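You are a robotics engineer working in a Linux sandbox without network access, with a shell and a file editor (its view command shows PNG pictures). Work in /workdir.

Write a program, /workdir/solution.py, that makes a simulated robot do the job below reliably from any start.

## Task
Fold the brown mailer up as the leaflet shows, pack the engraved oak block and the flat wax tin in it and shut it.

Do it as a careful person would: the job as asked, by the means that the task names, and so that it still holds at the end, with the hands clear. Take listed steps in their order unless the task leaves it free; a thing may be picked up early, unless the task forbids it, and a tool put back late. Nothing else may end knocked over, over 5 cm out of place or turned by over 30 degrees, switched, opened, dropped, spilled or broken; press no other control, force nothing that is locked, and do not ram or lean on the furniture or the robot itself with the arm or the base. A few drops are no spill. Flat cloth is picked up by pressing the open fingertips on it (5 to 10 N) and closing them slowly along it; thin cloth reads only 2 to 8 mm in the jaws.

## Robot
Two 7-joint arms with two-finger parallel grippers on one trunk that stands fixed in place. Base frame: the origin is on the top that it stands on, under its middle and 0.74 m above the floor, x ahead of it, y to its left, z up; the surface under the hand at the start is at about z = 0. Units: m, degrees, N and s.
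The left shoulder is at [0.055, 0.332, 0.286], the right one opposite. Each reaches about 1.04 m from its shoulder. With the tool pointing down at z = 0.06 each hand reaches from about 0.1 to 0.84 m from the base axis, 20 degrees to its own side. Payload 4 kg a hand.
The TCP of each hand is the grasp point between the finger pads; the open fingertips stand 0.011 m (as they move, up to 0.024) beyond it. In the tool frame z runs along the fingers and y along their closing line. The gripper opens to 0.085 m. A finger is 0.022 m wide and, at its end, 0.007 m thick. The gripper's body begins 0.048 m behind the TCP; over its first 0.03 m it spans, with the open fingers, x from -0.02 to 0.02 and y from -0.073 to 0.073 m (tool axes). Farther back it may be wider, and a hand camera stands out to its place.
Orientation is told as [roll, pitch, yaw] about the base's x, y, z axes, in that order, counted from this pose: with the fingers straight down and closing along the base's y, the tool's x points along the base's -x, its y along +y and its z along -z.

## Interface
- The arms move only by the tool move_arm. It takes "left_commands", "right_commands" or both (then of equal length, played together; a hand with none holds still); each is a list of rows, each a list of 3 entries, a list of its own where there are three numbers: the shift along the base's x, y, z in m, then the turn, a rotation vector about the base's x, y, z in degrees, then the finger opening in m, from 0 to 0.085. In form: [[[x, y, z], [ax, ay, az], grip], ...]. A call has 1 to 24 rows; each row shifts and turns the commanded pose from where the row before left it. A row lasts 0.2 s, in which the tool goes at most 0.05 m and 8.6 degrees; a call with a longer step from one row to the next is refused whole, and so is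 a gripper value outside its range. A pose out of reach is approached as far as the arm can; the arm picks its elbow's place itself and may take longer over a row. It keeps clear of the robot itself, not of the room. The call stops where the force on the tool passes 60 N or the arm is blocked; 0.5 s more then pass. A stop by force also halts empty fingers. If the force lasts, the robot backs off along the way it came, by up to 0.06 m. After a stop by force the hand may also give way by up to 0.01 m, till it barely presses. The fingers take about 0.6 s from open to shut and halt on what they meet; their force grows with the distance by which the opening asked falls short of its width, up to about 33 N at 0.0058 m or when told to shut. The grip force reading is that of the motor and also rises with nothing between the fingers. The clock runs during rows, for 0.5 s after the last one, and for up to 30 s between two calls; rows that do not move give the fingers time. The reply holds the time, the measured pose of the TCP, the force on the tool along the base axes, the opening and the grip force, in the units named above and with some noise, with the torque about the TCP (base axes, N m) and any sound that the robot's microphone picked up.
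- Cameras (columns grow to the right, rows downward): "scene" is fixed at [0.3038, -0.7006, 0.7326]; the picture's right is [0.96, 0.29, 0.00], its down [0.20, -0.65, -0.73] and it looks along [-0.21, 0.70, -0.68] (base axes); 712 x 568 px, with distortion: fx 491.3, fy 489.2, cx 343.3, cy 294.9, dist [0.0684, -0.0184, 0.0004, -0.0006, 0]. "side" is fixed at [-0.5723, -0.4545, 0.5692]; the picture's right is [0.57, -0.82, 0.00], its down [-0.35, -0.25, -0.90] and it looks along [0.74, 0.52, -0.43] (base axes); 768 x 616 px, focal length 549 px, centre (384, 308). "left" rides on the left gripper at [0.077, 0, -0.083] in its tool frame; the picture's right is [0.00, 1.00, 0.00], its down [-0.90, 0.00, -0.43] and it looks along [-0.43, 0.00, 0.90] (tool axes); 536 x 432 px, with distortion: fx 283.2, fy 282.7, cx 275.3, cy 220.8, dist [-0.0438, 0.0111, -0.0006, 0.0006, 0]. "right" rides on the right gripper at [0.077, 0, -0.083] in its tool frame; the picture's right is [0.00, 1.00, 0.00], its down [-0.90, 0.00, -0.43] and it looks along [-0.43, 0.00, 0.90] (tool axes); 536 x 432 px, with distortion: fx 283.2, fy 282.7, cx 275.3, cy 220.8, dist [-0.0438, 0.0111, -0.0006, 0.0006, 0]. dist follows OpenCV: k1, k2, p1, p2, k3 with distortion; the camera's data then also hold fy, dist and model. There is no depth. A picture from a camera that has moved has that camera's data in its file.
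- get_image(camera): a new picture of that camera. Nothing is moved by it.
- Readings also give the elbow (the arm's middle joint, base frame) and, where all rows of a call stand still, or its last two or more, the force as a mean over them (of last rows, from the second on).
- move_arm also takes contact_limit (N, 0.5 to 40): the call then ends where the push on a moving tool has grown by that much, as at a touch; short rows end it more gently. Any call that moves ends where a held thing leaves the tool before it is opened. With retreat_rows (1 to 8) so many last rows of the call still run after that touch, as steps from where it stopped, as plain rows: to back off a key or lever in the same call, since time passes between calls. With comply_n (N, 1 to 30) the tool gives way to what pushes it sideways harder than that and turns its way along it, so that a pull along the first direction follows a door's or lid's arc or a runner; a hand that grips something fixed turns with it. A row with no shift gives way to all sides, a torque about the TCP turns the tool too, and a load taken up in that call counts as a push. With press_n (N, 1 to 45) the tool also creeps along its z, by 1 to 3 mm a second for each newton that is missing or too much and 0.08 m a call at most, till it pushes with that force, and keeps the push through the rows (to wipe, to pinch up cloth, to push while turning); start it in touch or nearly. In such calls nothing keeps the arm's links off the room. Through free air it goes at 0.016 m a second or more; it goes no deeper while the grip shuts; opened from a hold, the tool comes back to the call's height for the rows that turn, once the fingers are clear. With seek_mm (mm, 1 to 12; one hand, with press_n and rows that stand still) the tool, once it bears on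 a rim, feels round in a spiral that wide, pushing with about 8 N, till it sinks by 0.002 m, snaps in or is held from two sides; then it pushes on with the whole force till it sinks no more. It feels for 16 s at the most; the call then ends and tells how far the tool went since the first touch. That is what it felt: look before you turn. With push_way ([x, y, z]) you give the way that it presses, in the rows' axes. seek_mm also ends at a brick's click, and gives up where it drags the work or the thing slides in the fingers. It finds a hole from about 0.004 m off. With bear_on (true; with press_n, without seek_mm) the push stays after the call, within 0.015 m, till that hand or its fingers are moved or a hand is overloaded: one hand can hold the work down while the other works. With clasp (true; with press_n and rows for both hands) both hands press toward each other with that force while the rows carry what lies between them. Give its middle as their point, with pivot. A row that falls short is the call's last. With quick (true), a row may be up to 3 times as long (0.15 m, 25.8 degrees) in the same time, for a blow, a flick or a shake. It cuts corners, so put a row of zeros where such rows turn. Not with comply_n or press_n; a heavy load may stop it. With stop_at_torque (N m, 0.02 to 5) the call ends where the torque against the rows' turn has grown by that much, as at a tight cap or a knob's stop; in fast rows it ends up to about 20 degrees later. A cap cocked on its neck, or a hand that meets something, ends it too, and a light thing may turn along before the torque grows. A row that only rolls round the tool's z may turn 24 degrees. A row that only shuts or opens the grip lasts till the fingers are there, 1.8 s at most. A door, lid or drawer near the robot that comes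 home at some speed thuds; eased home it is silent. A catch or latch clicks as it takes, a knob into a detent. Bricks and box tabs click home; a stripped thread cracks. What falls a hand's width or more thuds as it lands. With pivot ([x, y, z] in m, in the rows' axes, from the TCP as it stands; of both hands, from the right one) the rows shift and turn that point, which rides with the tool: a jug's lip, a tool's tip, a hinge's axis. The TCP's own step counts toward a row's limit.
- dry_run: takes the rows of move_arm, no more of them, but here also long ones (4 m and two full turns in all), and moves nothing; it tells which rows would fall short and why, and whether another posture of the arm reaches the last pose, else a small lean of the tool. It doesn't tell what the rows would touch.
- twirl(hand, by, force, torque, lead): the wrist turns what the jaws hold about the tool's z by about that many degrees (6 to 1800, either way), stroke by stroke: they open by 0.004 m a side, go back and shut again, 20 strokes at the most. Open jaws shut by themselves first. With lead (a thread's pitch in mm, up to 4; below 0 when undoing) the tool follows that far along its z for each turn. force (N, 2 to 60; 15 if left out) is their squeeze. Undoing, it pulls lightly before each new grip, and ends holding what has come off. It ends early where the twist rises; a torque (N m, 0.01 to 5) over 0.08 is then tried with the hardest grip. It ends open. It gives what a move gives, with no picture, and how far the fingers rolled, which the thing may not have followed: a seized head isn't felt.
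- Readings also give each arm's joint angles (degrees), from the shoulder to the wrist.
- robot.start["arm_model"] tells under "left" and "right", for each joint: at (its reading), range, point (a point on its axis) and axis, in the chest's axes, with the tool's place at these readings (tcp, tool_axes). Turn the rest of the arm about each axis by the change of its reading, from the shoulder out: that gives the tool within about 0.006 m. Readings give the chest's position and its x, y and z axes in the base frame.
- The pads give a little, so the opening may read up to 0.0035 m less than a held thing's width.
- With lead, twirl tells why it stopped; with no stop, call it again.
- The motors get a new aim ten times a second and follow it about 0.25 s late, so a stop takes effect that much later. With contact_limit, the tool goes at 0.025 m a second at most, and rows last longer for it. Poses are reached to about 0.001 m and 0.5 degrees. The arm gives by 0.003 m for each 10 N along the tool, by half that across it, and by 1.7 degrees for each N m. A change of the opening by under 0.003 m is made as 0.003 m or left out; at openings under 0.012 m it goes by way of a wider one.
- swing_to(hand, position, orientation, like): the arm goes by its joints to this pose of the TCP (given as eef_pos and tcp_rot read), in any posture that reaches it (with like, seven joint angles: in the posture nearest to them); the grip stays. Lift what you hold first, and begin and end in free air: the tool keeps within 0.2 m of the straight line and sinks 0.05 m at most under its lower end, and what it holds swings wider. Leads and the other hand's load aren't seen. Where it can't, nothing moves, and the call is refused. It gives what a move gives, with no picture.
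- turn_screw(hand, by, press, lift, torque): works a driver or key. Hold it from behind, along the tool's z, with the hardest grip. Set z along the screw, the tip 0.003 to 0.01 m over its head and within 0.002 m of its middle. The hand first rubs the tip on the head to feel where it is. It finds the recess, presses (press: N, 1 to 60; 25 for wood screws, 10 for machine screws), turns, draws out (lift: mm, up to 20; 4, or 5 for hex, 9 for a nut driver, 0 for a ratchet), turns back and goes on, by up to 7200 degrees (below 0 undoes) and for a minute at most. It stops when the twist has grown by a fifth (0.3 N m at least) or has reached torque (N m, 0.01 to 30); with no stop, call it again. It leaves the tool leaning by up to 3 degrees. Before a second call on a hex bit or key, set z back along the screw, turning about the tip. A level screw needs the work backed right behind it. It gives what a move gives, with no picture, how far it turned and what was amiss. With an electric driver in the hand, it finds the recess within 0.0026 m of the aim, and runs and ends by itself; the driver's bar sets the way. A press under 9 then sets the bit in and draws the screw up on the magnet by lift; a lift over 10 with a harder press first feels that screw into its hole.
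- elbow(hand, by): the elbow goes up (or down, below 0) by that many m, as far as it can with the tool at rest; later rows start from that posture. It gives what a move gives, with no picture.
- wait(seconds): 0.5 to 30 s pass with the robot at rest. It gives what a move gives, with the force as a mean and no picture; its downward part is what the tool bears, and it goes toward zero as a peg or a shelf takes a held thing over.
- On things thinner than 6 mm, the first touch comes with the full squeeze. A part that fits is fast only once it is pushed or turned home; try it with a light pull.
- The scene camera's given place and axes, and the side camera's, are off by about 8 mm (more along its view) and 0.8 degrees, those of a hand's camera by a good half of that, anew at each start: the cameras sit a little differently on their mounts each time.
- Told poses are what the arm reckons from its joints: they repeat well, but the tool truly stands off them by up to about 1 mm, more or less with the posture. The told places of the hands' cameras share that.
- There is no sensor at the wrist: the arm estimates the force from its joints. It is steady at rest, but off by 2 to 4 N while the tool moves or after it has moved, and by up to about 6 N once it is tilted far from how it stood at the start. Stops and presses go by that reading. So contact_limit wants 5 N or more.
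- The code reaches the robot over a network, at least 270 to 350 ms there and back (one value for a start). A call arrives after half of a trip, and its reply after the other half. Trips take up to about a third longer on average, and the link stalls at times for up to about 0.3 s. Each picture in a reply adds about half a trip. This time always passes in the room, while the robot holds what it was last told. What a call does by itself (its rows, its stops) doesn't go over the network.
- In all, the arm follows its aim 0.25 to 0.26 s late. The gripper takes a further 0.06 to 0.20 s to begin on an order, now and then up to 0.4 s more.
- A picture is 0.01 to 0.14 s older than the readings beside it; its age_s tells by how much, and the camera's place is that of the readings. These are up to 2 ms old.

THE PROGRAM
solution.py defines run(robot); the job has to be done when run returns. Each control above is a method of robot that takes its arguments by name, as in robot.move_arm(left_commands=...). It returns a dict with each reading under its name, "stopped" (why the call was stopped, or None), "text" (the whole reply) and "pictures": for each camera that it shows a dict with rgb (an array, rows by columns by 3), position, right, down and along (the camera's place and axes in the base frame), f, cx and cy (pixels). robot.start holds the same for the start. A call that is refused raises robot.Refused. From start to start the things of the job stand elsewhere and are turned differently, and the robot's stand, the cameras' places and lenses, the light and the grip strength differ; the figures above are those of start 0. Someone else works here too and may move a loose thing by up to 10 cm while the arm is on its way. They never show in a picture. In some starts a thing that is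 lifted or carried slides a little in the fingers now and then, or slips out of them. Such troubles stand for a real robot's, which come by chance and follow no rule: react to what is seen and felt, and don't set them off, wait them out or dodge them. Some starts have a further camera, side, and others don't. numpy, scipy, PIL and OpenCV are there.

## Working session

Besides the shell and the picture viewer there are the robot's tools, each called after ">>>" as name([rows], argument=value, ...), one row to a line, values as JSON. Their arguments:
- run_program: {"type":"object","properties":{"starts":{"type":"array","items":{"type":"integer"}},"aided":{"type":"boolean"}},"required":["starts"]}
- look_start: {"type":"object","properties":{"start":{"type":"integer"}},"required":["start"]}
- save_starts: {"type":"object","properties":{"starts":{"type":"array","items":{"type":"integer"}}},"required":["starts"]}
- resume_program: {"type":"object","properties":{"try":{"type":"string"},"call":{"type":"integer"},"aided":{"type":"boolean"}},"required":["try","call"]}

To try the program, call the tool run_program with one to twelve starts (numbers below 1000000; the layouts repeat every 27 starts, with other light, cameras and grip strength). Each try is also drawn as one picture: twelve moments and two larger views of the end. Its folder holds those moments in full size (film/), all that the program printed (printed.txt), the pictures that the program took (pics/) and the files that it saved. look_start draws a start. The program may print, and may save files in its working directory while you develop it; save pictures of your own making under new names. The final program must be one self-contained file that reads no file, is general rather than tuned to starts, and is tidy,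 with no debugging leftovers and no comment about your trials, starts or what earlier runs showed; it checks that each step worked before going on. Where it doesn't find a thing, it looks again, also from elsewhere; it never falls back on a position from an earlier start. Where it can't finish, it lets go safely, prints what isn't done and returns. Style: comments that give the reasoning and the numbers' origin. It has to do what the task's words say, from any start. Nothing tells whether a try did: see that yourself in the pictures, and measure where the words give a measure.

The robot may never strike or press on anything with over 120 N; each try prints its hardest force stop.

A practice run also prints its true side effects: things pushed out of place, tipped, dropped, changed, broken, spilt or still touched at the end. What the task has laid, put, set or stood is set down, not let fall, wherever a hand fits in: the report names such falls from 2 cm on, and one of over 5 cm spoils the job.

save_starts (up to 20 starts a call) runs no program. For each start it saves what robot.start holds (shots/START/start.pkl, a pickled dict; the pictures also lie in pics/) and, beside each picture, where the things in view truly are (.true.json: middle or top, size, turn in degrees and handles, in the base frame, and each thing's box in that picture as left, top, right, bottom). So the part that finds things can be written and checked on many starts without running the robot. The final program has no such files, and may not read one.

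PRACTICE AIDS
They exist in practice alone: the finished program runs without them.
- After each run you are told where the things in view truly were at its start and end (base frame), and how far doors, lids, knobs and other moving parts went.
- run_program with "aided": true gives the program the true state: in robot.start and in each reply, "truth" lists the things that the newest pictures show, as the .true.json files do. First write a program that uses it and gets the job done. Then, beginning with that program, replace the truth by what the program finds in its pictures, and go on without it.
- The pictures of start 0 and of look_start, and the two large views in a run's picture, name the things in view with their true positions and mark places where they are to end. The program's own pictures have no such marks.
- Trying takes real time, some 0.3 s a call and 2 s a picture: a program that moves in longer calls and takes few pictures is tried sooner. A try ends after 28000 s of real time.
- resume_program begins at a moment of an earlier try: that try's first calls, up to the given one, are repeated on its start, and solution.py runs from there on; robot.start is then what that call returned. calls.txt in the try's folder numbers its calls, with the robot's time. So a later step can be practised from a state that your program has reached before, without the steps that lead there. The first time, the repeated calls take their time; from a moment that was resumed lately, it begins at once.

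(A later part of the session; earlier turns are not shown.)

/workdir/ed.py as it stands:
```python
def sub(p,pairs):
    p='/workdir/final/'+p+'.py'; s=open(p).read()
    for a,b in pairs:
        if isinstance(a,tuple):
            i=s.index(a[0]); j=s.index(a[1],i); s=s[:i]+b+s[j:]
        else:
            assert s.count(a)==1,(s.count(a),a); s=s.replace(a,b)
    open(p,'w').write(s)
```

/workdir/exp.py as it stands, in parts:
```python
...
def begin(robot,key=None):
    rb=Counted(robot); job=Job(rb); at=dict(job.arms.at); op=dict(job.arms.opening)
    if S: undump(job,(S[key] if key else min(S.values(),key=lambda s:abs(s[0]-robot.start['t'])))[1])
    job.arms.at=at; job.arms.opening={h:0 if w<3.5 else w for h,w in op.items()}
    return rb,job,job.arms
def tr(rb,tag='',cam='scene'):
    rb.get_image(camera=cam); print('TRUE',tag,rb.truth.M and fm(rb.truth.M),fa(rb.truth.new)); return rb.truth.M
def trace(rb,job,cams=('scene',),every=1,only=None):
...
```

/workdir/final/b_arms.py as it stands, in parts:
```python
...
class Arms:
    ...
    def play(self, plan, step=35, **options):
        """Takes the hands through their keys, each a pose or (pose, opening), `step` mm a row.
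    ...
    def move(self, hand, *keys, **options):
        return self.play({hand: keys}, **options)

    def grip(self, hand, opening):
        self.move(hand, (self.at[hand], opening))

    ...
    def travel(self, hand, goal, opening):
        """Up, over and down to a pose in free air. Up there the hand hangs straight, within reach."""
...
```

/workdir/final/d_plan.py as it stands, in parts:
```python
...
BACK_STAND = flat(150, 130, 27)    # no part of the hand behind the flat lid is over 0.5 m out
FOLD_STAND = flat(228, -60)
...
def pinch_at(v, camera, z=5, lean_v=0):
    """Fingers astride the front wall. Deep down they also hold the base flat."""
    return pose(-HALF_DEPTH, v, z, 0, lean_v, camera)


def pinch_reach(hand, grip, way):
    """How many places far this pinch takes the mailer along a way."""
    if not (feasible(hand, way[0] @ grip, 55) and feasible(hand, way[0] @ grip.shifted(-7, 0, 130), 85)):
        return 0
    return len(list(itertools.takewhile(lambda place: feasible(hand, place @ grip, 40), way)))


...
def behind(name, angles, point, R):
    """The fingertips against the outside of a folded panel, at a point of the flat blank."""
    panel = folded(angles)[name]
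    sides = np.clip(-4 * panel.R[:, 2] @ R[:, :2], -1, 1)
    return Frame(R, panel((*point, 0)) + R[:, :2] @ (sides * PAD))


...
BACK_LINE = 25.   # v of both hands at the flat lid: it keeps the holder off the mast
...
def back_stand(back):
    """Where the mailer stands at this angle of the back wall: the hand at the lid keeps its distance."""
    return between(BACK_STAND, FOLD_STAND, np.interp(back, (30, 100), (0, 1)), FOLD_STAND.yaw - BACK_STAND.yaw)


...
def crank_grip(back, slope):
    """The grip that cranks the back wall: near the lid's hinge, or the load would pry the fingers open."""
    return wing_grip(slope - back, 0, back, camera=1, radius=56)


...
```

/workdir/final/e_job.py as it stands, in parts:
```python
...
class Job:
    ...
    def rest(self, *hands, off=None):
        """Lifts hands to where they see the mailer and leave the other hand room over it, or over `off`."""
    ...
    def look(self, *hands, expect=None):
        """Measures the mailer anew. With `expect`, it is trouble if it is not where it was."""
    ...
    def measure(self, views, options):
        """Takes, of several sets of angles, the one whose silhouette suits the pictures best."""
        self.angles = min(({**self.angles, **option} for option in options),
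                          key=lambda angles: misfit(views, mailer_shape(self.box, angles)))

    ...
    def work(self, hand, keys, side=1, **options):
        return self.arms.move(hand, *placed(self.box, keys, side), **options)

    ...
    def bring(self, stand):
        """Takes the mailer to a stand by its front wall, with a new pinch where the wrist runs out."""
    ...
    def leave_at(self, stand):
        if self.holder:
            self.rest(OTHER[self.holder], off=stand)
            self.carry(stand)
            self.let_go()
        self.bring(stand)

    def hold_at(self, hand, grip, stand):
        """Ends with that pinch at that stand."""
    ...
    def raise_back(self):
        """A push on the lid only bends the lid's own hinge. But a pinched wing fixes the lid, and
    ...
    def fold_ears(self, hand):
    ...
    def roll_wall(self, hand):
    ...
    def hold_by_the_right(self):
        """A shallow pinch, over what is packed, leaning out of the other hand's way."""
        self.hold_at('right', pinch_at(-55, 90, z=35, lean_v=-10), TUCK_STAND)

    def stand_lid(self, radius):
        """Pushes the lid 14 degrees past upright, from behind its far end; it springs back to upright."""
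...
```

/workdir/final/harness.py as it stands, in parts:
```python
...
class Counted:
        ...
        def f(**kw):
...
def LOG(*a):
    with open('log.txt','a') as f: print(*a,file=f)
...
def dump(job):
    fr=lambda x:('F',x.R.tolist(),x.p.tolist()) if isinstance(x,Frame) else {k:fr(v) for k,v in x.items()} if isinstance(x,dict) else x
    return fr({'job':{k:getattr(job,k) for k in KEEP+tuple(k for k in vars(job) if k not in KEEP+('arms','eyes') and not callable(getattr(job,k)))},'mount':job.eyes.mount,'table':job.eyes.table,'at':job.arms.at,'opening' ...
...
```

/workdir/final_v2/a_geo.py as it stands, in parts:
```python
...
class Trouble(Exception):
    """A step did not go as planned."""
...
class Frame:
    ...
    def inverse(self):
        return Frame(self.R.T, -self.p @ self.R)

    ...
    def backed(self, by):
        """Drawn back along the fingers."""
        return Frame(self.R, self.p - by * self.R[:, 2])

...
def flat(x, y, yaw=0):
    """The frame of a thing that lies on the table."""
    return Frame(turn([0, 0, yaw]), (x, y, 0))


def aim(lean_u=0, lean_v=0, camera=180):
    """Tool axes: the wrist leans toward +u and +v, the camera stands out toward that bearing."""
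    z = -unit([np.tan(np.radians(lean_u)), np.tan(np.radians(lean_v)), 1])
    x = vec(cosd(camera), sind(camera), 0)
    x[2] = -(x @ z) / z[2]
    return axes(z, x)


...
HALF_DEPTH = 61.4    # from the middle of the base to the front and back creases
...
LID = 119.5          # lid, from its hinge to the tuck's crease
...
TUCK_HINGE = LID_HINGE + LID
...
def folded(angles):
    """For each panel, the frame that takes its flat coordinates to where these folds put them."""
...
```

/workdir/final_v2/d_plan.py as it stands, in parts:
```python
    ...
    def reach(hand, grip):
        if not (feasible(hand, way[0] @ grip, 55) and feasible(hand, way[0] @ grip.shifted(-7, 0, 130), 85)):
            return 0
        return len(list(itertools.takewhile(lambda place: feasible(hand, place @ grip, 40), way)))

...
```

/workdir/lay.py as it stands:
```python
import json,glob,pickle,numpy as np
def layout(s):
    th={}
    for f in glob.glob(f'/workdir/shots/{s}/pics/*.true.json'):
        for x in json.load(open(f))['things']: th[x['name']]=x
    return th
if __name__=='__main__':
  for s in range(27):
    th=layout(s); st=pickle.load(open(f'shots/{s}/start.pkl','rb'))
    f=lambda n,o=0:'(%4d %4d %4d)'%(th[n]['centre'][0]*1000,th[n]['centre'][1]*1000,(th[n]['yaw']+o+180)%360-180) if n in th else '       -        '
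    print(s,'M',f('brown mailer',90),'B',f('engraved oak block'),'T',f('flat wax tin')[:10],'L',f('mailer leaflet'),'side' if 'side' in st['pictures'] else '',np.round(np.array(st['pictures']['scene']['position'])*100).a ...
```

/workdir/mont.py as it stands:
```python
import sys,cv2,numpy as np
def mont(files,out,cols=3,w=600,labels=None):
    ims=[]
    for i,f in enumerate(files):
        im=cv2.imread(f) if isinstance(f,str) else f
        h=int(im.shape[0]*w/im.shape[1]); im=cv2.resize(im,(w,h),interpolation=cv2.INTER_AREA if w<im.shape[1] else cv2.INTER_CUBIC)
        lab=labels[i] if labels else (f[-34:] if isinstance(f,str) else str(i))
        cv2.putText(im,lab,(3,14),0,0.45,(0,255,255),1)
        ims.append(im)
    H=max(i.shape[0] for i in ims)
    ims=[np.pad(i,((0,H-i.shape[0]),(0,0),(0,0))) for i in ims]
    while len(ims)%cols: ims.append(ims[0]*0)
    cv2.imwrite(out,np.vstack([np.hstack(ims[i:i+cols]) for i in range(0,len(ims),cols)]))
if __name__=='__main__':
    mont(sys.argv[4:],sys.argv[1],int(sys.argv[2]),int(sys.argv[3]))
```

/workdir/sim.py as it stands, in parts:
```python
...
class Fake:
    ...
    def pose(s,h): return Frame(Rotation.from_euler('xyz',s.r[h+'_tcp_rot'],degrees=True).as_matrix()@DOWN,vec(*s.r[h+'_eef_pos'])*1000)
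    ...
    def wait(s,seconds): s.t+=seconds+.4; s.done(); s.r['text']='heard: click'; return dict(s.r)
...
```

```bash
cd /workdir && cut -c1-200 runs/053_start13/log.txt | sed -n 4,24p; grep -h "TRUE" runs/028_start0/printed.txt runs/029_start0/printed.txt | cut -c1-200 | tail -22
```

```text
4 c17 l[-58  43  44] F[ 0 -1  1] g3 r[ -13 -282   12] F[0 2 0] g0 (235.8,68.0,0.0) back=77 front=72 lbe=81 lfe=85 rbe=78 rfe=83
5 c20 l[-58  43  44] F[ 0 -1  0] g3 r[ -12 -272    9] F[1 0 0] g0 (235.8,68.0,0.0) back=77 front=72 lbe=81 lfe=85 rbe=78 rfe=83
6 c23 l[-59  43  44] F[0 0 2] g3 r[ -12 -247    9] F[ 0 -2 -2] g0 (235.4,69.4,0.0) back=77 front=72 lbe=81 lfe=85 rbe=78 rfe=83
7 c26 l[-61  43   7] F[1 0 5] g3 r[ -15 -225   30] F[-1  0 -2] g0 (233.6,68.8,1.0) back=77 front=90 lbe=81 lfe=85 rbe=78 rfe=83 ri=8 ro=16 rt=9
8 c29 l[-62  43   7] F[-1  1  4] g3 r[ -11 -203   62] F[ 1 -1 -3] g0 (233.4,68.0,0.0) back=77 front=89 lbe=81 lfe=85 rbe=78 rfe=84 ri=9 ro=33 rt=10
9 c32 l[-62  43   7] F[0 0 4] g3 r[  -1 -176   86] F[ 0  0 -2] g0 (233.4,68.2,0.0) back=77 front=89 lbe=81 lfe=85 rbe=78 rfe=86 ri=7 ro=51 rt=7
10 c35 l[-61  43   7] F[0 0 3] g3 r[  -1 -145  105] F[ 0  0 -2] g0 (232.8,68.0,0.0) back=76 front=90 lbe=81 lfe=85 rbe=83 rfe=88 ri=5 ro=70 rt=6
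11 c38 l[-62  43   7] F[1 0 3] g3 r[  -1 -110  112] F[ 0  0 -2] g0 (233.2,68.0,0.0) back=76 front=90 lbe=81 lfe=85 rbe=89 rfe=89 ri=4 ro=87 rt=5
12 c41 l[-61  44   6] F[1 1 2] g3 r[ -3 -84 105] F[ 0 -2  1] g20 (232.8,68.8,1.0) back=76 front=90 lbe=81 lfe=85 rbe=92 rfe=90 ri=13 ro=90 rt=25
13 c44 l[-61  44   6] F[ 1 -1  3] g3 r[ -4 -81  80] F[-1  2  3] g51 (233.8,68.6,1.0) back=77 front=90 lbe=81 lfe=85 rbe=95 rfe=90 ri=13 ro=90 rt=51
14 c47 l[-62  43   6] F[ 1 -2  2] g3 r[ -2 -81  54] F[-1  2  3] g66 (233.4,68.4,0.0) back=78 front=90 lbe=81 lfe=85 rbe=97 rfe=90 ri=20 ro=89 rt=69
15 c50 l[-61  43   6] F[ 1 -3  0] g3 r[  0 -83  37] F[0 2 3] g58 (232.8,68.4,0.0) back=78 front=90 lbe=81 lfe=85 rbe=94 rfe=90 ri=62 ro=90 rt=57
16 c53 l[-61  44   6] F[ 0 -3  0] g3 r[ -1 -87  31] F[-1  2  3] g45 (232.8,67.8,0.0) back=78 front=90 lbe=81 lfe=85 rbe=89 rfe=90 ri=85 ro=88 rt=53
17 c56 l[-61  44   6] F[ 0 -3  0] g3 r[ -1 -85  11] F[-1  2  2] g43 (232.8,66.4,0.0) back=79 front=90 lbe=81 lfe=85 rbe=89 rfe=90 ri=102 ro=89 rt=48
18 c59 l[-62  43   6] F[-1 -4  2] g3 r[  0 -90  10] F[-1  4  1] g33 (232.8,65.8,-1.0) back=80 front=90 lbe=81 lfe=85 rbe=89 rfe=90 ri=112 ro=90 rt=47
19 c62 l[-62  43   7] F[ 0 -3  3] g3 r[  0 -92   9] F[-1  5  0] g26 (233.2,65.2,-1.0) back=81 front=90 lbe=81 lfe=85 rbe=90 rfe=90 ri=114 ro=90 rt=51
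20 c65 l[-61  44   7] F[ 0 -4  4] g3 r[ -1 -97   9] F[-1  3 -1] g17 (232.8,66.2,0.0) back=82 front=90 lbe=80 lfe=85 rbe=90 rfe=90 ri=121 ro=90 rt=53
21 c68 l[-62  43   7] F[ 0 -4  6] g3 r[   0 -100    9] F[-2  3 -1] g9 (232.8,65.8,-1.0) back=82 front=90 lbe=80 lfe=85 rbe=90 rfe=90 ri=121 ro=90 rt=58
22 c71 l[-61  44   7] F[ 0 -2  4] g3 r[  -1 -102    8] F[-1  2 -2] g40 (232.6,67.0,0.0) back=82 front=90 lbe=80 lfe=85 rbe=90 rfe=90 ri=115 ro=90 rt=52
23 c74 l[-61  44   6] F[-1 -1  2] g3 r[  -1 -103   91] F[0 1 0] g40 (232.8,68.0,0.0) back=82 front=90 lbe=80 lfe=85 rbe=81 rfe=87 ri=71 ro=51 rt=35
24 c77 l[-61  44   6] F[-1 -1  2] g3 r[  -1 -103   90] F[0 1 0] g0 (232.8,68.0,0.0) back=82 front=90 lbe=80 lfe=85 rbe=81 rfe=87 ri=71 ro=51 rt=35
TRUE (90, 17, 15) (array([232.2, -62.8]), 0, 'z', 0.002, 'tilt', 0) back=83 bearL=84 bearR=-37 fearL=85 front=90 lid=-44
TRUE (91, 45, 43) (array([232.2, -62.8]), 0, 'z', 0.002, 'tilt', 0) back=83 bearL=84 fearL=85 front=90 lid=-44
TRUE (91, 70, 68) (array([233.6, -63. ]), -1, 'z', 0.002, 'tilt', 0) back=87 bearL=82 fearL=86 front=90 lid=-45
TRUE (91, 80, 78) (array([234. , -63.2]), -1, 'z', 0.002, 'tilt', 0) back=86 bearL=83 fearL=87 front=90 lid=-45
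TRUE (91, 87, 85) (array([234.2, -63.2]), -1, 'z', 0.002, 'tilt', 0) back=84 bearL=83 fearL=88 front=90 lid=-45
TRUE pinched (array([233.6, -63.4]), -1, 'z', 0.002, 'tilt', 0) back=84 bearL=86 fearL=92 front=90 lid=-45
TRUE free (array([233.8, -63.4]), -1, 'z', 0.002, 'tilt', 0) back=83 bearL=82 bearR=-37 fearL=85 front=90 lid=-45
TRUE free (array([233.8, -63.4]), -1, 'z', 0.002, 'tilt', 0) back=83 bearL=82 bearR=-37 fearL=85 front=90 lid=-45
TRUE touch (array([231.8, -67. ]), 0, 'z', 0.002, 'tilt', 0) back=82 bearL=84 bearR=-40 fearL=85 front=90
TRUE 12 (array([231.2, -68.2]), 0, 'z', 0.002, 'tilt', 0) back=82 bearL=84 bearR=-40 fearL=85 front=90 innerL=6 outerL=5 topL=7
TRUE 35 (array([231.8, -67. ]), 0, 'z', 0.002, 'tilt', 0) back=82 bearL=84 bearR=-39 fearL=85 front=90 innerL=-2 topL=9
TRUE free (array([231.8, -66.2]), 0, 'z', 0.002, 'tilt', 0) back=82 bearL=84 bearR=-39 fearL=85 front=90 innerL=-2 topL=9
TRUE (4, 10, 9) (array([231.8, -66.2]), 0, 'z', 0.002, 'tilt', 0) back=82 bearL=84 bearR=-39 fearL=85 front=90 innerL=-4 topL=3
TRUE (45, 17, 16) (array([231.8, -66.8]), 0, 'z', 0.002, 'tilt', 0) back=82 bearL=84 bearR=-39 fearL=85 front=90 innerL=-2 topL=8
TRUE (90, 23, 22) (array([231.8, -66.6]), 0, 'z', 0.002, 'tilt', 0) back=82 bearL=84 bearR=-39 fearL=85 front=90 lid=-44 topL=8
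TRUE (91, 46, 44) (array([231.8, -66.4]), 0, 'z', 0.002, 'tilt', 0) back=82 bearL=84 fearL=85 front=90 innerL=-2 lid=-44 topL=8
TRUE (91, 70, 68) (array([231.8, -66.4]), 0, 'z', 0.002, 'tilt', 0) back=82 bearL=84 fearL=85 front=90 innerL=-2 lid=-44 topL=8
TRUE (91, 80, 78) (array([231.8, -66.2]), 0, 'z', 0.002, 'tilt', 0) back=82 bearL=84 fearL=85 front=90 innerL=-2 lid=-44 topL=8
TRUE (91, 87, 85) (array([231.8, -66.2]), 0, 'z', 0.002, 'tilt', 0) back=82 bearL=85 bearR=-39 fearL=85 front=90 innerL=-2 topL=8
TRUE pinched (array([231.8, -66.2]), 0, 'z', 0.002, 'tilt', 0) back=82 bearL=90 bearR=-39 fearL=90 front=90 innerL=-2 topL=8
TRUE free (array([231.8, -66.2]), 0, 'z', 0.002, 'tilt', 0) back=82 bearL=84 bearR=-39 fearL=85 front=90 lid=-44 topL=8
TRUE free (array([231.8, -66.2]), 0, 'z', 0.002, 'tilt', 0) back=82 bearL=84 bearR=-39 fearL=85 front=90 lid=-44 topL=8
```

```bash
cd /workdir && cp -r final final_v3 && sed -n '/def hold_by_the_right/,/def crease_wings/p;/def steps/,/def attempt/p' final_v1/e_job.py; sed -n '/def fold_ears/,/def hold_by/p' final_v1/e_job.py | grep -n "away\|outside"; sed -n '/^FRONT_EAR/,/^# The back/p' final_v1/d_plan.py
```

```text
    def hold_by_the_right(self):
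        """A shallow pinch, over what is packed, leaning out of the other hand's way."""
        self.hold_at('right', pinch_at(-55, 90, z=35, lean_v=-10), TUCK_STAND)

    def stand_lid(self, radius):
        """Pushes the lid 14 degrees past upright, from behind its far end; it springs back to upright."""
        def key(elevation):
            return pose(HALF_DEPTH + radius * cosd(elevation) + 12, 30, WALL + radius * sind(elevation) - 19)

        self.rest('left')
        self.look('left')
        start = min(80, 90 + self.angles['lid'] - 6)
        behind_lid = key(start).shifted(8, 0, 0)
        self.arms.travel('left', self.box @ behind_lid.at_height(280), 0)
        self.work('left', [behind_lid] + [key(e) for e in np.linspace(start, 104, 8)], step=15)
        self.arms.wait(3)
        self.work('left', [key(86), key(86).shifted(10, 0, 60)], step=30)
        self.rest('left')
        self.angles['lid'] = 0
        self.measure(self.look('left'), [{'lid': angle} for angle in range(-50, 20, 3)])
        if self.angles['lid'] < -15:
            raise Trouble('the lid did not stay upright')

    def open_lid_upright(self):
        self.hold_by_the_right()
        self.stand_lid(LID + 63)

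    def crease_wings(self):
    def steps(self):
        return [('find the mailer, the block and the tin', self.find_things),
                ('raise the front wall', self.raise_front),
                ('raise the back wall', self.raise_back),
                ('fold in the left ears', lambda: self.fold_ears('left')),
                ('fold in the right ears', lambda: self.fold_ears('right')),
                ('roll the right wall over', lambda: self.roll_wall('right')),
                ('roll the left wall over', lambda: self.roll_wall('left')),
                ('pack the block', lambda: self.pack('block')),
                ('pack the tin', lambda: self.pack('tin')),
                ('stand the lid upright', self.open_lid_upright),
                ('crease the wings', self.crease_wings),
                ('crease the tuck', self.crease_tuck),
                ('stand the lid upright again', self.stand_lid_again),
                ('lower the lid with its wings inside', self.lower_lid),
                ('tuck the lid in', self.tuck_in)]

    def attempt(self, what, step):
34:        outside = pose(-8, 280, 12, 20, 32, 80)
35:        arms.swing(hand, self.box @ outside.at_height(110).on_side(side))
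36:        self.work(hand, [outside], side)
39:        self.work(hand, [outside.shifted(0, -10, -3), outside.shifted(0, -37, -3)], side, step=10)
FRONT_EAR = [pose(u, v, 32, 0, lean, 30) for u, v, lean in (
    (-86, 144, 0), (-76, 144, 0), (-54, 145, 0), (-30, 131, 0), (-17, 113, 6), (-15, 93, 9), (-26, 71, 12))]
# The back ear stands under the lid's wing. The hand reaches in low from the side and hooks it round,
```

```bash
cd /workdir && python3 - <<'E'
from ed import sub
sub('d_plan',[(("BACK_EAR = [","def tray"),'''BACK_EAR = [((x, y), pose(*key)) for x, y, *key in (
    (195, 50, 60, 210, 100, 14, 20, 70), (168, 38, 120, 200, 60, 3, 36, 100), (168, 38, 120, 185, 18, 0, 40, 100),
    (168, 38, 120, 122, 16, 0, 40, 100), (188, 47, 98, 134, 16, 0, 40, 98), (208, 55, 77, 142, 16, 3, 39, 92),
    (226, 63, 52, 143, 16, 7, 34, 78), (232, 66, 32, 132, 16, 6, 28, 62), (232, 66, 20, 113, 15, 2, 22, 60),
    (232, 66, 19, 93, 14, -1, 16, 60), (232, 66, 29, 69, 13, -4, 12, 60))]
# The path of the side panel's free end as its three creases fold together, with the opening: shut
# fingers lift it upright, then the inner finger rolls it over while the outer one backs the wall.
SIDE_WALL = [(pose(*key), opening) for *key, opening in (
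    (-9.5, 222.4, 30.3, 20, 31, 65, 0), (-9.2, 200.3, 61.9, 19, 29, 45, 0), (0, 173.3, 85.2, 16, 27, 25, 0),
    (0, 142.8, 103.8, 13, 25, 8, 0), (0, 107.5, 112.3, 10, 25, 0, 0), (0, 81.3, 104.3, 6, 25, 0, 20),
    (0, 78.5, 79.4, 6, 25, 0, 50), (0, 79, 53.6, 6, 25, 0, 66), (0, 80.6, 36.2, 4, 22, 0, 57),
    (0, 85.7, 28.7, 2, 17, 0, 45), (0, 86, 10, 0, 4, 0, 42))]


'''),
("FOLD_STAND = flat(228, -60)","FOLD_STAND = flat(215, -30)")])
sub('e_job',[(("        front = folded({'front': 90})['front'].inverse() @ self.grip","    def side_look"),
'''        # The holder shifts the mailer as the lid comes up, so that the other hand stays within reach.
        angles = np.linspace(back, 130, 9)[1:]
        self.arms.play({'left': [back_stand(angle) @ crank_grip(angle, np.interp(angle, (back, 120), (slope, 90)))
                                 for angle in angles],
                        'right': [back_stand(angle) @ self.grip for angle in angles]}, step=12)
        self.box = FOLD_STAND
        self.arms.wait(3)
        self.work('left', [crank_grip(*fold) for fold in ((115, 90), (100, 88), (85, 82), (75, 76))], step=15)
        self.arms.grip('left', 40)
        self.arms.move('left', self.arms.at['left'].backed(125))
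        self.angles.update(back=66, lid=0)
        self.rest('left')
        self.measure(self.look('left'), [{'back': back, 'lid': slope - back}
                                         for back in range(0, 100, 6) for slope in range(24, 110, 6)])
        if self.angles['back'] < 45:
            raise Trouble('the back wall did not stay up')

    def crease_back(self):
        """The lid's weight pulls the back wall out by 10 degrees, so it is folded as far as it goes.

        The leaning hand pushes on the wall itself. The lid meets the holder and is bent back, out of
        the way of the next steps; the ears meet the flat side panels and are bent back too."""
        self.hold_at('right', pinch_at(BACK_LINE, 90), BACK_STAND)
        self.look('left', expect=20)
        u, _, z = folded(self.angles)['tuck']((TUCK_HINGE + 62, 0, 0))
        inward = [pose(u, BACK_LINE, z, lean, 0, 0) for u, z, lean in (
            (u + 50, z + 40, 5), (u + 45, z - 40, 12), (u / 2 + 85, z / 2 - 10, 26), (125, 40, 35))]
        arc = [behind('back', {'back': angle}, (HALF_DEPTH + 52, BACK_LINE),
                      aim(np.interp(angle, (105, 168), (35, 28)), 0, 0)) for angle in range(58, 169, 10)]
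        self.arms.travel('left', self.box @ inward[0], 0)
        self.work('left', inward[1:], step=25)
        self.work('left', arc, step=10)
        self.arms.wait(5)
        self.work('left', arc[-2:2:-1] + [pose(u, BACK_LINE, z, lean, 0, 0) for u, z, lean in (
            (120, 45, 36), (170, 45, 33), (235, 35, 20), (280, 45, 5), (285, 150, 0))], step=20)
        self.angles.update({'back': 84, 'lid': -42, 'left back ear': -38, 'right back ear': -38})
        self.rest('left')
        self.measure(self.look('left'), [{'back': back, 'lid': slope - back}
                                         for back in range(40, 96, 4) for slope in range(24, 100, 6)])
        if self.angles['back'] < 76:
            raise Trouble('the back wall leans out too far')

'''),
("outside = pose(-8, 280, 12, 20, 32, -100)","outside = pose(-8, 280, 12, 20, 32, 80)"),
("""            self.work(hand, [(pose(-3, 106 - max(opening, 10) / 2, 9), opening)], side)
        arms.grip(hand, 40)
        self.work(hand, [pose(-3, 101, 90)], side)""","""            self.work(hand, [(pose(0, 106 - max(opening, 10) / 2, 16, 0, 0, 0), opening)], side)
        # The pads drag the inner wall down, till its tabs find their slots.
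        self.work(hand, [pose(0, 101, 6, 0, 0, 0)], side, step=3)
        arms.grip(hand, 40)
        self.work(hand, [pose(0, 101, 90, 0, 0, 0)], side)"""),
("""        self.work(hand, [pose(-3, 98, 76)], side)
        self.work(hand, [pose(-3, 98, 66)], side, step=3)
        arms.wait(2)
        self.work(hand, [pose(-3, 98, 130)], side)""","""        self.work(hand, [pose(0, 98, 76, 0, 0, 0)], side)
        self.work(hand, [pose(0, 98, 66, 0, 0, 0)], side, step=3)
        arms.wait(2)
        self.work(hand, [pose(0, 98, 130, 0, 0, 0)], side)"""),
("""    def crease_wings(self):""","""    def stand_lid_first(self):
        self.hold_by_the_right()
        self.stand_lid(LID + 63)

    def crease_wings(self):"""),
("""                ('fold in the right ears', lambda: self.fold_ears('right')),
                ('fold in the left ears', lambda: self.fold_ears('left')),
                ('roll the left wall over', lambda: self.roll_wall('left')),
                ('roll the right wall over', lambda: self.roll_wall('right')),
""","""                ('crease the back wall', self.crease_back),
                ('fold in the left ears', lambda: self.fold_ears('left')),
                ('fold in the right ears', lambda: self.fold_ears('right')),
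                ('roll the right wall over', lambda: self.roll_wall('right')),
                ('roll the left wall over', lambda: self.roll_wall('left')),
"""),
("""                ('crease the wings', self.crease_wings),""","""                ('stand the lid upright', self.stand_lid_first),
                ('crease the wings', self.crease_wings),"""),
("        self.arms.wait(1)\n        clear","        self.arms.wait(3)\n        clear"),
])
E
sed -n '/def roll_wall/,/def hold_by/p' final_v1/e_job.py | sed -n 16,32p; python3 sim.py 13 0 7 2>&1 | tail -20
```

```text
        # The outer pad stays on the outer wall while the inner one draws the inner wall to it.
        for opening in (30, 24, 18, 0):
            self.work(hand, [(pose(0, 106 - max(opening, 10) / 2, 9, 0, 0, 0), opening)], side)
        arms.grip(hand, 40)
        self.work(hand, [pose(0, 101, 90, 0, 0, 0)], side)
        # A push on top, 4 mm past the touch, sends the two tabs into their slots.
        arms.grip(hand, 0)
        self.work(hand, [pose(0, 98, 76, 0, 0, 0)], side)
        self.work(hand, [pose(0, 98, 66, 0, 0, 0)], side, step=3)
        arms.wait(2)
        self.work(hand, [pose(0, 98, 130, 0, 0, 0)], side)
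        if not arms.clicks:
            raise Trouble('its tabs did not click home')
        self.angles.update({f'{hand} outer': 90, f'{hand} top': 82, f'{hand} inner': 98, f'{hand} front ear': 90,
                            f'{hand} back ear': 90, 'front': 90, 'back': 88})
        self.loose = ['lid']

0 (201.3,154.9,-9.0) tin>[272. 484.] cage pr25 pr75 pr-25 pr-45 pl45 pr-45 block>box tin>box pr-55 pr-55 861 cpu5
13 (171.0,139.4,-167.0) block>[160. 568.] pr25 pr75 pr-25 pr-45 pl45 pr-45 block>box tin>box pr-55 pr-55 839 cpu6
7 (126.4,-115.1,3.0) block>[  20. -580.] cage pr25 pr75 pr-25 pr-45 pl45 pr-45 block>box tin>None tin>[ 244. -524.] tin>box pr-55 pr-55 900 cpu5
('crease the back wall', 'l', 'near') (-5, 13, array([140., 153.,  19.])) 3
('crease the tuck', 'l', 'other') (-7, 13, array([359.,  85., 144.])) 3
```

```bash
cd /workdir && python3 - <<'E'
from ed import sub
sub('e_job',[("""            if pinch_reach(hand, grip, way) < len(way):
                self.bring(stand)""","""            if pinch_reach(hand, grip, way) < len(way):
                self.leave_at(stand)""")])
E
python3 sim.py 13 0 2>&1 | tail -20
cat > x1.py <<'E'
def save(rb,job,k): pickle.dump((rb.t,dump(job)),open(f'state_{k}.pkl','wb')); LOG(f'== {k} call',rb.n,'t',rb.t)
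def run(robot):
    rb,job,a=begin(robot); job.holder=None
    play=a.play
    try:
        job.raise_back(); print(job.angles); tr(rb); save(rb,job,3)
        trace(rb,job,('scene',),only=('back','lid','wing','front','tuck'))
        job.crease_back(); a.play=play; print(job.angles); tr(rb); save(rb,job,4)
        job.fold_ears('left'); print(job.angles); tr(rb); save(rb,job,5)
        job.fold_ears('right'); print(job.angles); tr(rb); save(rb,job,6)
        trace(rb,job,('scene',),only=('back','lid','right'))
        job.roll_wall('right')
    except Trouble as e: print(e)
    tr(rb)
E
python3 exp.py x1.py 056_start13:2
```

```text
13 (171.0,139.4,-167.0) block>[160. 568.] pr25 pr-45 pl45 pr-45 block>box tin>box pr-55 pr-55 800 cpu5
0 (201.3,154.9,-9.0) tin>[272. 484.] cage pr25 pr-45 pl45 pr-45 block>box tin>box pr-55 pr-55 822 cpu5
('crease the back wall', 'l', 'near') (-5, 13, array([140., 153.,  19.])) 2
('fold in the left ears', 'r', 'trunk') (-10, 13, array([122.,  27.,   5.])) 2
('crease the tuck', 'l', 'other') (-7, 13, array([359.,  85., 144.])) 2
```

>>> resume_program(try="056_start13", call=60, aided=true)

```text
start 13: the program ran to its end; ended at 501 s after 169 calls; force stops 0; side effects: sample mailer front is still touched; picture: runs/065_start13/film.png
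truly, at the start (base frame, m): brown mailer middle [0.171, 0.139, 0.002], turned 103.0 degrees; engraved oak block middle [0.059, -0.208, 0.01], turned 34.0 degrees; brown mailer inside top [0.167, 0.139, 0.003], turned 103.0 degrees; flat wax tin middle [0.314, 0.508, 0.01], turned 35.0 degrees; brown mailer left front ear middle [0.292, 0.037, 0.002], turned to -0.0 degrees (shut 90.0, open 0.0); brown mailer left wall top middle [0.211, -0.03, 0.002], turned to 0.0 degrees (shut 90.0, open 0.0); brown mailer left outer wall middle [0.203, 0.006, 0.002], turned to 0.0 degrees (shut 90.0, open 0.0); brown mailer left inner wall middle [0.22, -0.065, 0.002], turned to 0.0 degrees (shut 90.0, open 0.0); brown mailer front wall middle [0.263, 0.162, 0.002], turned to 0.0 degrees (shut 90.0, open 0.0); brown mailer left back ear middle [0.109, -0.006, 0.002], turned to 0.0 degrees (shut 90.0, open 0.0); brown mailer right front ear middle [0.232, 0.285, 0.002], turned to -0.0 degrees (shut 90.0, open 0.0); brown mailer back wall middle [0.078, 0.117, 0.002], turned to -0.0 degrees (shut 90.0, open 0.0); brown mailer right outer wall middle [0.139, 0.273, 0.002], turned to 0.0 degrees (shut 90.0, open 0.0); brown mailer left lid wing middle [0.014, -0.018, 0.002], turned to 0.0 degrees (shut 90.0, open 0.0); brown mailer right wall top middle [0.13, 0.309, 0.002], turned to 0.0 degrees (shut 90.0, open 0.0)
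truly, at the end (base frame, m): brown mailer middle [0.232, -0.063, 0.002], turned -90.0 degrees; engraved oak block middle [0.162, 0.57, 0.01], turned 45.0 degrees; brown mailer inside top [0.236, -0.063, 0.003], turned -90.0 degrees; flat wax tin middle [0.314, 0.508, 0.01], turned 35.0 degrees; brown mailer front wall middle [0.171, -0.063, 0.035], turned to 89.5 degrees (shut 90.0, open 0.0); brown mailer right front ear middle [0.171, -0.19, 0.034], turned to -0.0 degrees (shut 90.0, open 0.0); brown mailer right outer wall middle [0.233, -0.2, 0.002], turned to 0.2 degrees (shut 90.0, open 0.0); brown mailer back wall middle [0.303, -0.062, 0.034], turned to 73.7 degrees (shut 90.0, open 0.0); brown mailer right wall top middle [0.233, -0.237, 0.002], turned to 0.0 degrees (shut 90.0, open 0.0); brown mailer left front ear middle [0.198, 0.039, 0.034], turned to 85.2 degrees (shut 90.0, open 0.0); brown mailer right back ear middle [0.312, -0.188, 0.03], turned to -19.6 degrees (shut 90.0, open 0.0); brown mailer right inner wall middle [0.233, -0.273, 0.002], turned to -0.0 degrees (shut 90.0, open 0.0); brown mailer left back ear middle [0.276, 0.041, 0.04], turned to 83.4 degrees (shut 90.0, open 0.0); brown mailer left lid wing middle [0.369, 0.055, 0.088], turned to -0.2 degrees (shut 90.0, open 0.0); brown mailer left outer wall middle [0.232, 0.074, 0.002], turned to 0.0 degrees (shut 90.0, open 0.0); brown mailer lid middle [0.369, -0.062, 0.087], turned to -52.5 degrees (shut 90.0, open 0.0)
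truly, parts that move: brown mailer left front ear turns from 90 (shut) to 0 (open) degrees: -0 at the start, -0 to 147.7 on the way, 85.2 at the end; brown mailer left wall top turns from 90 (shut) to 0 (open) degrees: 0 at the start, 0 to 0.9 on the way, 0.9 at the end; brown mailer left outer wall turns from 90 (shut) to 0 (open) degrees: 0 at the start, 0 to 0.3 on the way, 0 at the end; brown mailer left inner wall turns from 90 (shut) to 0 (open) degrees: 0 at the start, 0 to 0.6 on the way, 0.6 at the end; brown mailer front wall turns from 90 (shut) to 0 (open) degrees: 0 at the start, 0 to 103.8 on the way, 89.5 at the end; brown mailer left back ear turns from 90 (shut) to 0 (open) degrees: 0 at the start, -45.4 to 143.9 on the way, 83.4 at the end; brown mailer right front ear turns from 90 (shut) to 0 (open) degrees: -0 at the start, -0 to -0 on the way, -0 at the end; brown mailer back wall turns from 90 (shut) to 0 (open) degrees: -0 at the start, -0.5 to 152.3 on the way, 73.7 at the end
{'front': np.float64(89.86877121650262), 'lid': -6, 'back': 66}
TRUE  (214.6,-30.0,0.0) front=89 back=61
{'front': np.float64(88.53603186323433), 'lid': -52, 'back': 76, 'left back ear': -38, 'right back ear': -38}
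TRUE  (148.2,132.4,27.0) front=89 back=77 lbe=-21 lid=-52 rbe=-21
an ear did not stay in
TRUE  (232.4,-62.6,0.0) front=90 back=74 lfe=85 rbe=-20 lbe=83 lid=-52
```

```bash
cd /workdir && R=runs/065_start13; cut -c1-220 $R/log.txt | head -40
```

```text
== 3 call 44 t 308.0
1 c46 r[-62  29   5] F[-1 -1  0] g3 (210.0,-16.4,2.0) back=61 front=89
2 c48 r[-61  29   5] F[ 0 -1  0] g3 (204.4,-3.0,4.0) back=61 front=89
3 c50 r[-62  29   5] F[-2  0  0] g3 (199.6,10.4,6.0) back=61 front=89
4 c52 r[-61  30   5] F[0 0 0] g3 (194.2,24.0,9.0) back=61 front=89
5 c54 r[-61  29   5] F[0 0 0] g3 (188.4,37.6,11.0) back=61 front=89
6 c56 r[-62  30   5] F[-1  0  1] g3 (183.0,51.2,13.0) back=61 front=89
7 c58 r[-61  29   5] F[ 0 -1  0] g3 (177.8,64.8,15.0) back=61 front=89
8 c60 r[-62  28   5] F[-1 -1  0] g3 (172.0,78.4,17.0) back=61 front=89
9 c62 r[-62  29   5] F[0 0 0] g3 (166.0,92.4,20.0) back=60 front=89
10 c64 r[-62  29   5] F[0 1 0] g3 (161.0,105.4,22.0) back=60 front=89
11 c66 r[-62  29   4] F[0 0 0] g3 (154.2,119.0,24.0) back=60 front=89
12 c68 r[-62  29   5] F[-2  0  0] g3 (148.8,132.6,27.0) back=60 front=89
13 c71 r[-61  29   5] F[-1  0  0] g3 (148.2,132.6,27.0) back=60 front=89
14 c75 l[232  23 176] F[ 1 -3  3] g0 r[-61  29   5] F[-1  0  0] g3 (148.4,132.6,27.0) back=60 front=89
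15 c77 l[180  23  98] F[ 3 -1  4] g0 r[-62  30   5] F[-4  0 -1] g3 (148.0,132.4,27.0) back=60 front=89
16 c79 l[130  23  42] F[6 1 6] g0 r[-61  30   4] F[-5  0 -1] g3 (146.0,131.0,27.0) back=137 front=90 lbe=-2 lid=-99 tuck=-4
17 c81 l[114  23  43] F[15  0 17] g0 r[-62  30   4] F[-11  -1  -1] g3 (142.2,128.8,27.0) back=144 front=91 lbe=-14 lid=-99 rbe=-14 tuck=-11
18 c83 l[105  24  47] F[15  0 16] g0 r[-62  30   4] F[-11  -1  -1] g3 (142.2,128.8,27.0) back=147 front=91 lbe=-24 lid=-100 rbe=-24 tuck=-11
19 c85 l[96 23 51] F[14  1 18] g0 r[-62  30   4] F[-11  -1  -1] g3 (142.2,128.8,27.0) back=150 front=91 lbe=-31 lid=-99 rbe=-31 tuck=-11
20 c87 l[79 24 50] F[ 6 -1  8] g0 r[-64  30   4] F[-7  0  0] g3 (146.2,131.0,27.0) back=148 front=90 lbe=-34 lid=-78 rbe=-32 tuck=-60
21 c89 l[66 24 47] F[3 0 7] g0 r[-62  29   4] F[-5  0  0] g3 (147.2,132.0,27.0) back=146 front=90 lbe=-27 lid=-69 rbe=-27 tuck=-74
22 c91 l[57 24 46] F[ 3 -1  8] g0 r[-62  30   4] F[-3  1  0] g3 (148.2,132.3,27.0) back=145 front=90 lbe=-25 lid=-62 rbe=-25 tuck=-83
23 c93 l[48 24 43] F[ 3 -1  5] g0 r[-61  29   4] F[-3  0  0] g3 (147.8,131.6,26.0) back=144 front=90 lbe=-24 lid=-55 rbe=-23 tuck=-93
24 c95 l[41 24 38] F[2 1 4] g0 r[-62  29   4] F[-2  0  0] g3 (147.8,131.8,26.0) back=144 front=90 lbe=-23 lid=-51 rbe=-22 tuck=-102
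25 c97 l[32 23 34] F[4 0 5] g0 r[-62  29   5] F[-3 -1  0] g3 (148.2,132.5,27.0) back=143 front=89 lbe=-21 lid=-44 rbe=-21 tuck=-111
26 c99 l[25 22 31] F[7 0 5] g0 r[-61  30   4] F[-8  1  0] g3 (145.2,131.0,27.0) back=144 front=90 lbe=-20 lid=-47 rbe=-19 tuck=-116
27 c101 l[22 22 29] F[16  1 14] g0 r[-61  29   4] F[-9 -2  0] g3 (142.8,129.3,26.0) back=148 front=90 lbe=-26 lid=-55 rbe=-26 tuck=-116
   call 102 force {'left': array([21.9, 14.4, 32.2]), 'right': array([-13. , -10.5,   0.1])}
28 c103 l[20 22 27] F[26  3 32] g0 r[-61  30   4] F[-16  -3   0] g3 (140.2,127.8,27.0) back=150 front=90 lbe=-33 lid=-58 rbe=-33 tuck=-116
   call 104 force {'left': array([19.6, 11.1, 24.5]), 'right': array([-14.7,  -9.7,   0.5])}
29 c106 l[19 22 26] F[10 -1  7] g0 r[-61  29   5] F[-12   1  -1] g3 (143.1,129.8,26.0) back=152 front=88 lbe=-45 lid=-59 rbe=-45 tuck=-115
30 c108 l[19 23 31] F[ 2 -3  4] g0 r[-62  29   5] F[-1  1  1] g3 (148.2,133.0,27.0) back=148 front=89 lbe=-36 lid=-55 rbe=-36 tuck=-115
31 c110 l[31 24 34] F[1 0 4] g0 r[-62  29   5] F[-1  0  0] g3 (148.2,132.3,27.0) back=143 front=89 lbe=-24 lid=-56 rbe=-24 tuck=-112
32 c112 l[40 23 38] F[ 0 -1  3] g0 r[-62  29   5] F[-1  0  0] g3 (148.2,132.3,27.0) back=140 front=89 lbe=-23 lid=-56 rbe=-23 tuck=-106
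33 c114 l[48 23 43] F[-1 -1  2] g0 r[-62  29   5] F[-1  0  0] g3 (148.2,132.5,27.0) back=137 front=89 lbe=-23 lid=-56 rbe=-23 tuck=-101
34 c116 l[57 23 45] F[0 0 3] g0 r[-62  29   5] F[-2 -1  0] g3 (148.2,132.5,27.0) back=133 front=89 lbe=-23 lid=-56 rbe=-23 tuck=-96
35 c118 l[65 23 47] F[ 0 -1  3] g0 r[-62  29   5] F[-1  0  0] g3 (148.2,132.5,27.0) back=130 front=89 lbe=-23 lid=-56 rbe=-23 tuck=-92
36 c120 l[74 23 48] F[0 0 2] g0 r[-62  29   5] F[0 0 0] g3 (148.2,132.5,27.0) back=126 front=89 lbe=-23 lid=-56 rbe=-23 tuck=-89
37 c122 l[120  23  45] F[-1 -1  2] g0 r[-62  30   5] F[0 1 0] g3 (148.2,132.5,27.0) back=105 front=89 lbe=-23 lid=-52 rbe=-23 tuck=-70
```

```bash
cd /workdir && R=runs/065_start13; python3 mont.py v/m.png 3 520 $R/k{14,15,16,17,21,28}_scene.png; cut -c1-220 $R/log.txt | sed -n '41,50p'
```

```text
38 c124 l[170  23  45] F[ 1 -1  2] g0 r[-62  30   5] F[-1  1  0] g3 (148.2,132.4,27.0) back=89 front=89 lbe=-23 lid=-44 tuck=-54
39 c126 l[235  23  34] F[ 1 -1  0] g0 r[-62  30   5] F[0 1 0] g3 (148.4,132.4,27.0) back=80 front=89 lbe=-23 lid=-48 tuck=-55
40 c128 l[279  23  45] F[ 0 -1  3] g0 r[-61  29   5] F[1 0 0] g3 (148.2,132.4,27.0) back=78 front=89 lbe=-23 lid=-49 tuck=-55
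41 c130 l[284  23 150] F[-2 -2  4] g0 r[-62  30   5] F[0 1 0] g3 (148.2,132.4,27.0) back=78 front=89 lbe=-23 lid=-50 tuck=-55
42 c133 r[-62  30   5] F[0 1 0] g3 (148.4,132.4,27.0) back=77 front=89 lbe=-22 lid=-51 rbe=-22
== 4 call 136 t 403.9
```

View /workdir/v/m.png

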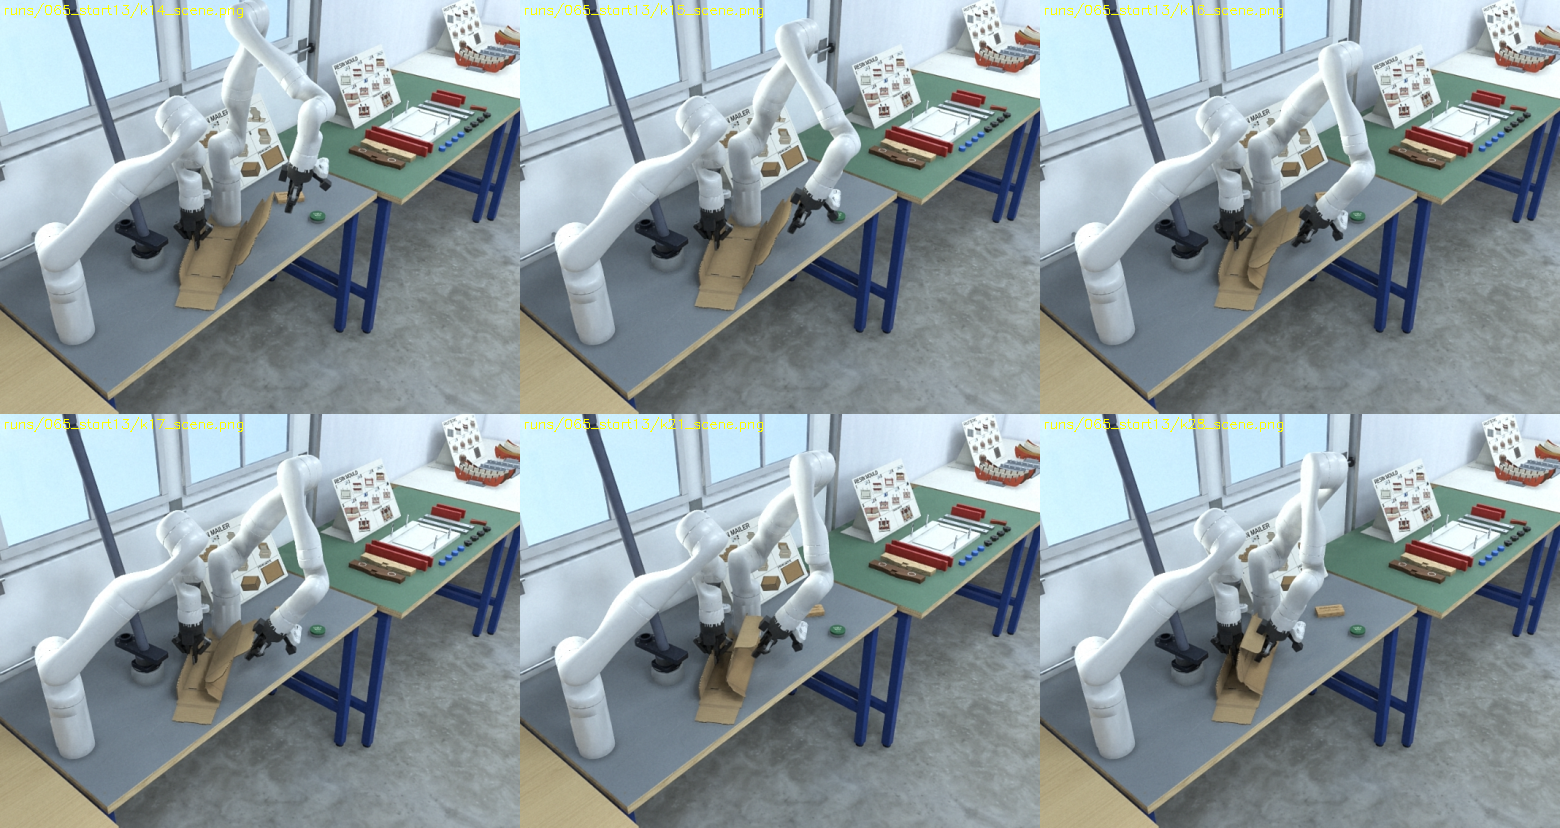

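```bash
cd /workdir && grep -h "back=1[0-9][0-9]" -B2 runs/025_start0/printed.txt | cut -c1-150 | tail -24; grep -n "172" -B12 -A10 runs/025_start0/solution.py | tail -40 | cut -c1-220
```

```text
 l 127.3 [27.2 -1.5 34.8] F [12.3 -1.   4.9] g 0.0 q [18, 38, -2, 132, -34, 42, -12]  
 r 127.3 [-25.3   1.    4.3] F [-4.4 -6.  19.4] g 0.0 q [81, 41, -7, 108, 24, 29, 97]  
TRUE 145 (array([156. , 134.8]), 24, 'z', 0.002, 'tilt', 0) back=136 bearL=-4 bearR=-4 front=76 lid=-49 tuck=-1
 l 129.4 [18.6 -2.4 31.7] F [17.3 -0.2  7.4] g 0.0 q [19, 38, -3, 133, -36, 40, -11]  
 r 129.4 [-26.6   1.    4.3] F [-5.9 -5.5 19.7] g 0.0 q [81, 41, -7, 108, 24, 29, 97]  
TRUE 155 (array([154.6, 134.6]), 24, 'z', 0.002, 'tilt', 0) back=144 bearL=-20 bearR=-20 front=76 lid=-61 tuck=-1
 l 131.6 [14.8 -2.7 28.8] F [18.8  0.3 20.4] g 0.0 q [19, 38, -4, 134, -37, 38, -11]  
 r 131.6 [-26.6   1.    4.3] F [-5.8 -5.3 19.8] g 0.0 q [81, 41, -7, 108, 24, 29, 97]  
TRUE 165 (array([154.6, 134.6]), 24, 'z', 0.002, 'tilt', 0) back=148 bearL=-32 bearR=-32 front=76 lid=-67 tuck=-1
 l 133.5 [11.9 -2.6 23.3] F [16.9 -1.1 18.9] g 0.0 q [19, 39, -4, 134, -38, 37, -10]  
 r 133.5 [-26.7   1.1   4.3] F [-6.2 -5.  19.9] g 0.0 q [81, 41, -7, 108, 24, 29, 97]  
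TRUE 172 (array([154.6, 134.6]), 24, 'z', 0.002, 'tilt', 0) back=159 bearL=-70 bearR=-70 front=76 lid=-80 tuck=-1
TRUE held (array([154.4, 134.4]), 24, 'z', 0.002, 'tilt', 0) back=160 bearL=-74 bearR=-74 front=76 lid=-81 tuck=-1
147-def st(rig,M,h,tag=''):
148-    r=rig.last; T=rig.measured(h)
149-    ex=[l[:140] for l in r['text'].split('\n') if not l.startswith(('t:','left_','right_','chest','stopped')) and 'joints allow' not in l]
150-    print(tag,h[0],r['t'],M.inv(T.p),'F',M.R.T@rig.force(h),'g',round(rig.width(h),1),'q',[round(x) for x in r[h+'_joint angles']],r['stopped'] or '',ex or '')
151-def behind(ang,name,uv,R,gap=0):
152-    """fingertip centre that touches the outside of a panel at its flat position uv"""
153-    F=panel_frames(ang)[name]; n=-F.R[:,2]
154-    a,b=n@R[:,0],n@R[:,1]
155-    return F((*uv,0))+n*gap+R[:,0]*11*np.clip(a*4,-1,1)+R[:,1]*7*np.clip(b*4,-1,1)
156-def run(robot):
157-    r=Rig(robot); T=Truth(r); M=flat(159.4,135.8,24); h='left'
158-    R=aim(35,0,0); r.at[h]=M@Frame(R,behind({'back':135},'back',(61.4+52,0),R))
159:    for a in (145,155,165,172):
160-        r.go(h,M,behind({'back':a},'back',(61.4+52,0),R),R,step=4); st(r,M,h); st(r,M,'right'); T(str(a),'scene')
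161-        if T.ang['back']>152: break
162-    robot.wait(seconds=5); T('held','scene')
163-    K=[(behind({'back':a},'back',(61.4+52,0),R),) for a in range(150,70,-10)]
164-    r.path(h,M,K+[((120,0,45),),((170,0,45),)],step=15); robot.wait(seconds=1); T('free','scene'); T('free',h)
```

```bash
cd /workdir && python3 - <<'E'
from ed import sub
sub('e_job',[("np.linspace(back, 130, 9)[1:]","np.linspace(back, 143, 10)[1:]"),
("((115, 90), (100, 88), (85, 82), (75, 76))","((128, 90), (112, 90), (96, 88), (82, 82))"),
("self.angles.update(back=66, lid=0)","self.angles.update(back=72, lid=0)"),
("        if self.angles['back'] < 45:","        if self.angles['back'] < 60:"),
(("        inward = [pose(u, BACK_LINE, z, lean, 0, 0)","        self.arms.travel('left', self.box @ inward[0], 0)"),
'''        # The hand leans more than the lid does, or the tuck's edge would catch on the wrist.
        inward = [pose(u, BACK_LINE, z, lean, 0, 0) for u, z, lean in (
            (u + 75, z + 30, 5), (u + 70, z - 60, 14), (u / 2 + 110, z / 2 - 45, 30), (135, 36, 42))]
        arc = [behind('back', {'back': angle}, (HALF_DEPTH + 52, BACK_LINE),
                      aim(np.interp(angle, (70, 110, 174), (42, 35, 28)), 0, 0)) for angle in range(64, 175, 10)]
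''')])
sub('d_plan',[("FOLD_STAND = flat(215, -30)","FOLD_STAND = flat(222, -45)")])
E
python3 sim.py 13 0 2>&1 | tail -20
cat > x1.py <<'E'
def save(rb,job,k): pickle.dump((rb.t,dump(job)),open(f'state_{k}.pkl','wb')); LOG(f'== {k} call',rb.n,'t',rb.t)
def run(robot):
    rb,job,a=begin(robot); job.holder=None
    play=a.play
    def go(f,*x):
        try: f(*x)
        except Trouble as e: print(e)
        a.play=play; print({k:round(v) for k,v in job.angles.items()}); tr(rb)
    go(job.raise_back); job.hold_at('right', pinch_at(BACK_LINE, 90), BACK_STAND); save(rb,job,3)
    job.hold_at=lambda *x:None
    trace(rb,job,('scene',),only=('back','lid','wing','front','tuck'))
    go(job.crease_back); save(rb,job,4); del job.hold_at
    go(job.fold_ears,'left'); save(rb,job,5)
    go(job.fold_ears,'right'); save(rb,job,6)
    trace(rb,job,('scene',),only=('back','lid','right'))
    go(job.roll_wall,'right')
E
python3 exp.py x1.py 056_start13:2
```

```text
0 (201.3,154.9,-9.0) tin>[272. 484.] cage pr25 pr-45 pl45 pr-45 block>box tin>box pr-55 pr-55 823 cpu4
13 (171.0,139.4,-167.0) block>[160. 568.] pr25 pr-45 pl45 pr-45 block>box tin>box pr-55 pr-55 801 cpu5
('crease the back wall', 'l', 'wall') (0, 13, array([259., 214.,  36.])) 2
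('crease the back wall', 'l', 'near') (-6, 13, array([139., 152.,  14.])) 2
('fold in the left ears', 'r', 'trunk') (-10, 13, array([122.,  27.,   5.])) 2
('crease the tuck', 'l', 'other') (-7, 13, array([359.,  85., 144.])) 2
```

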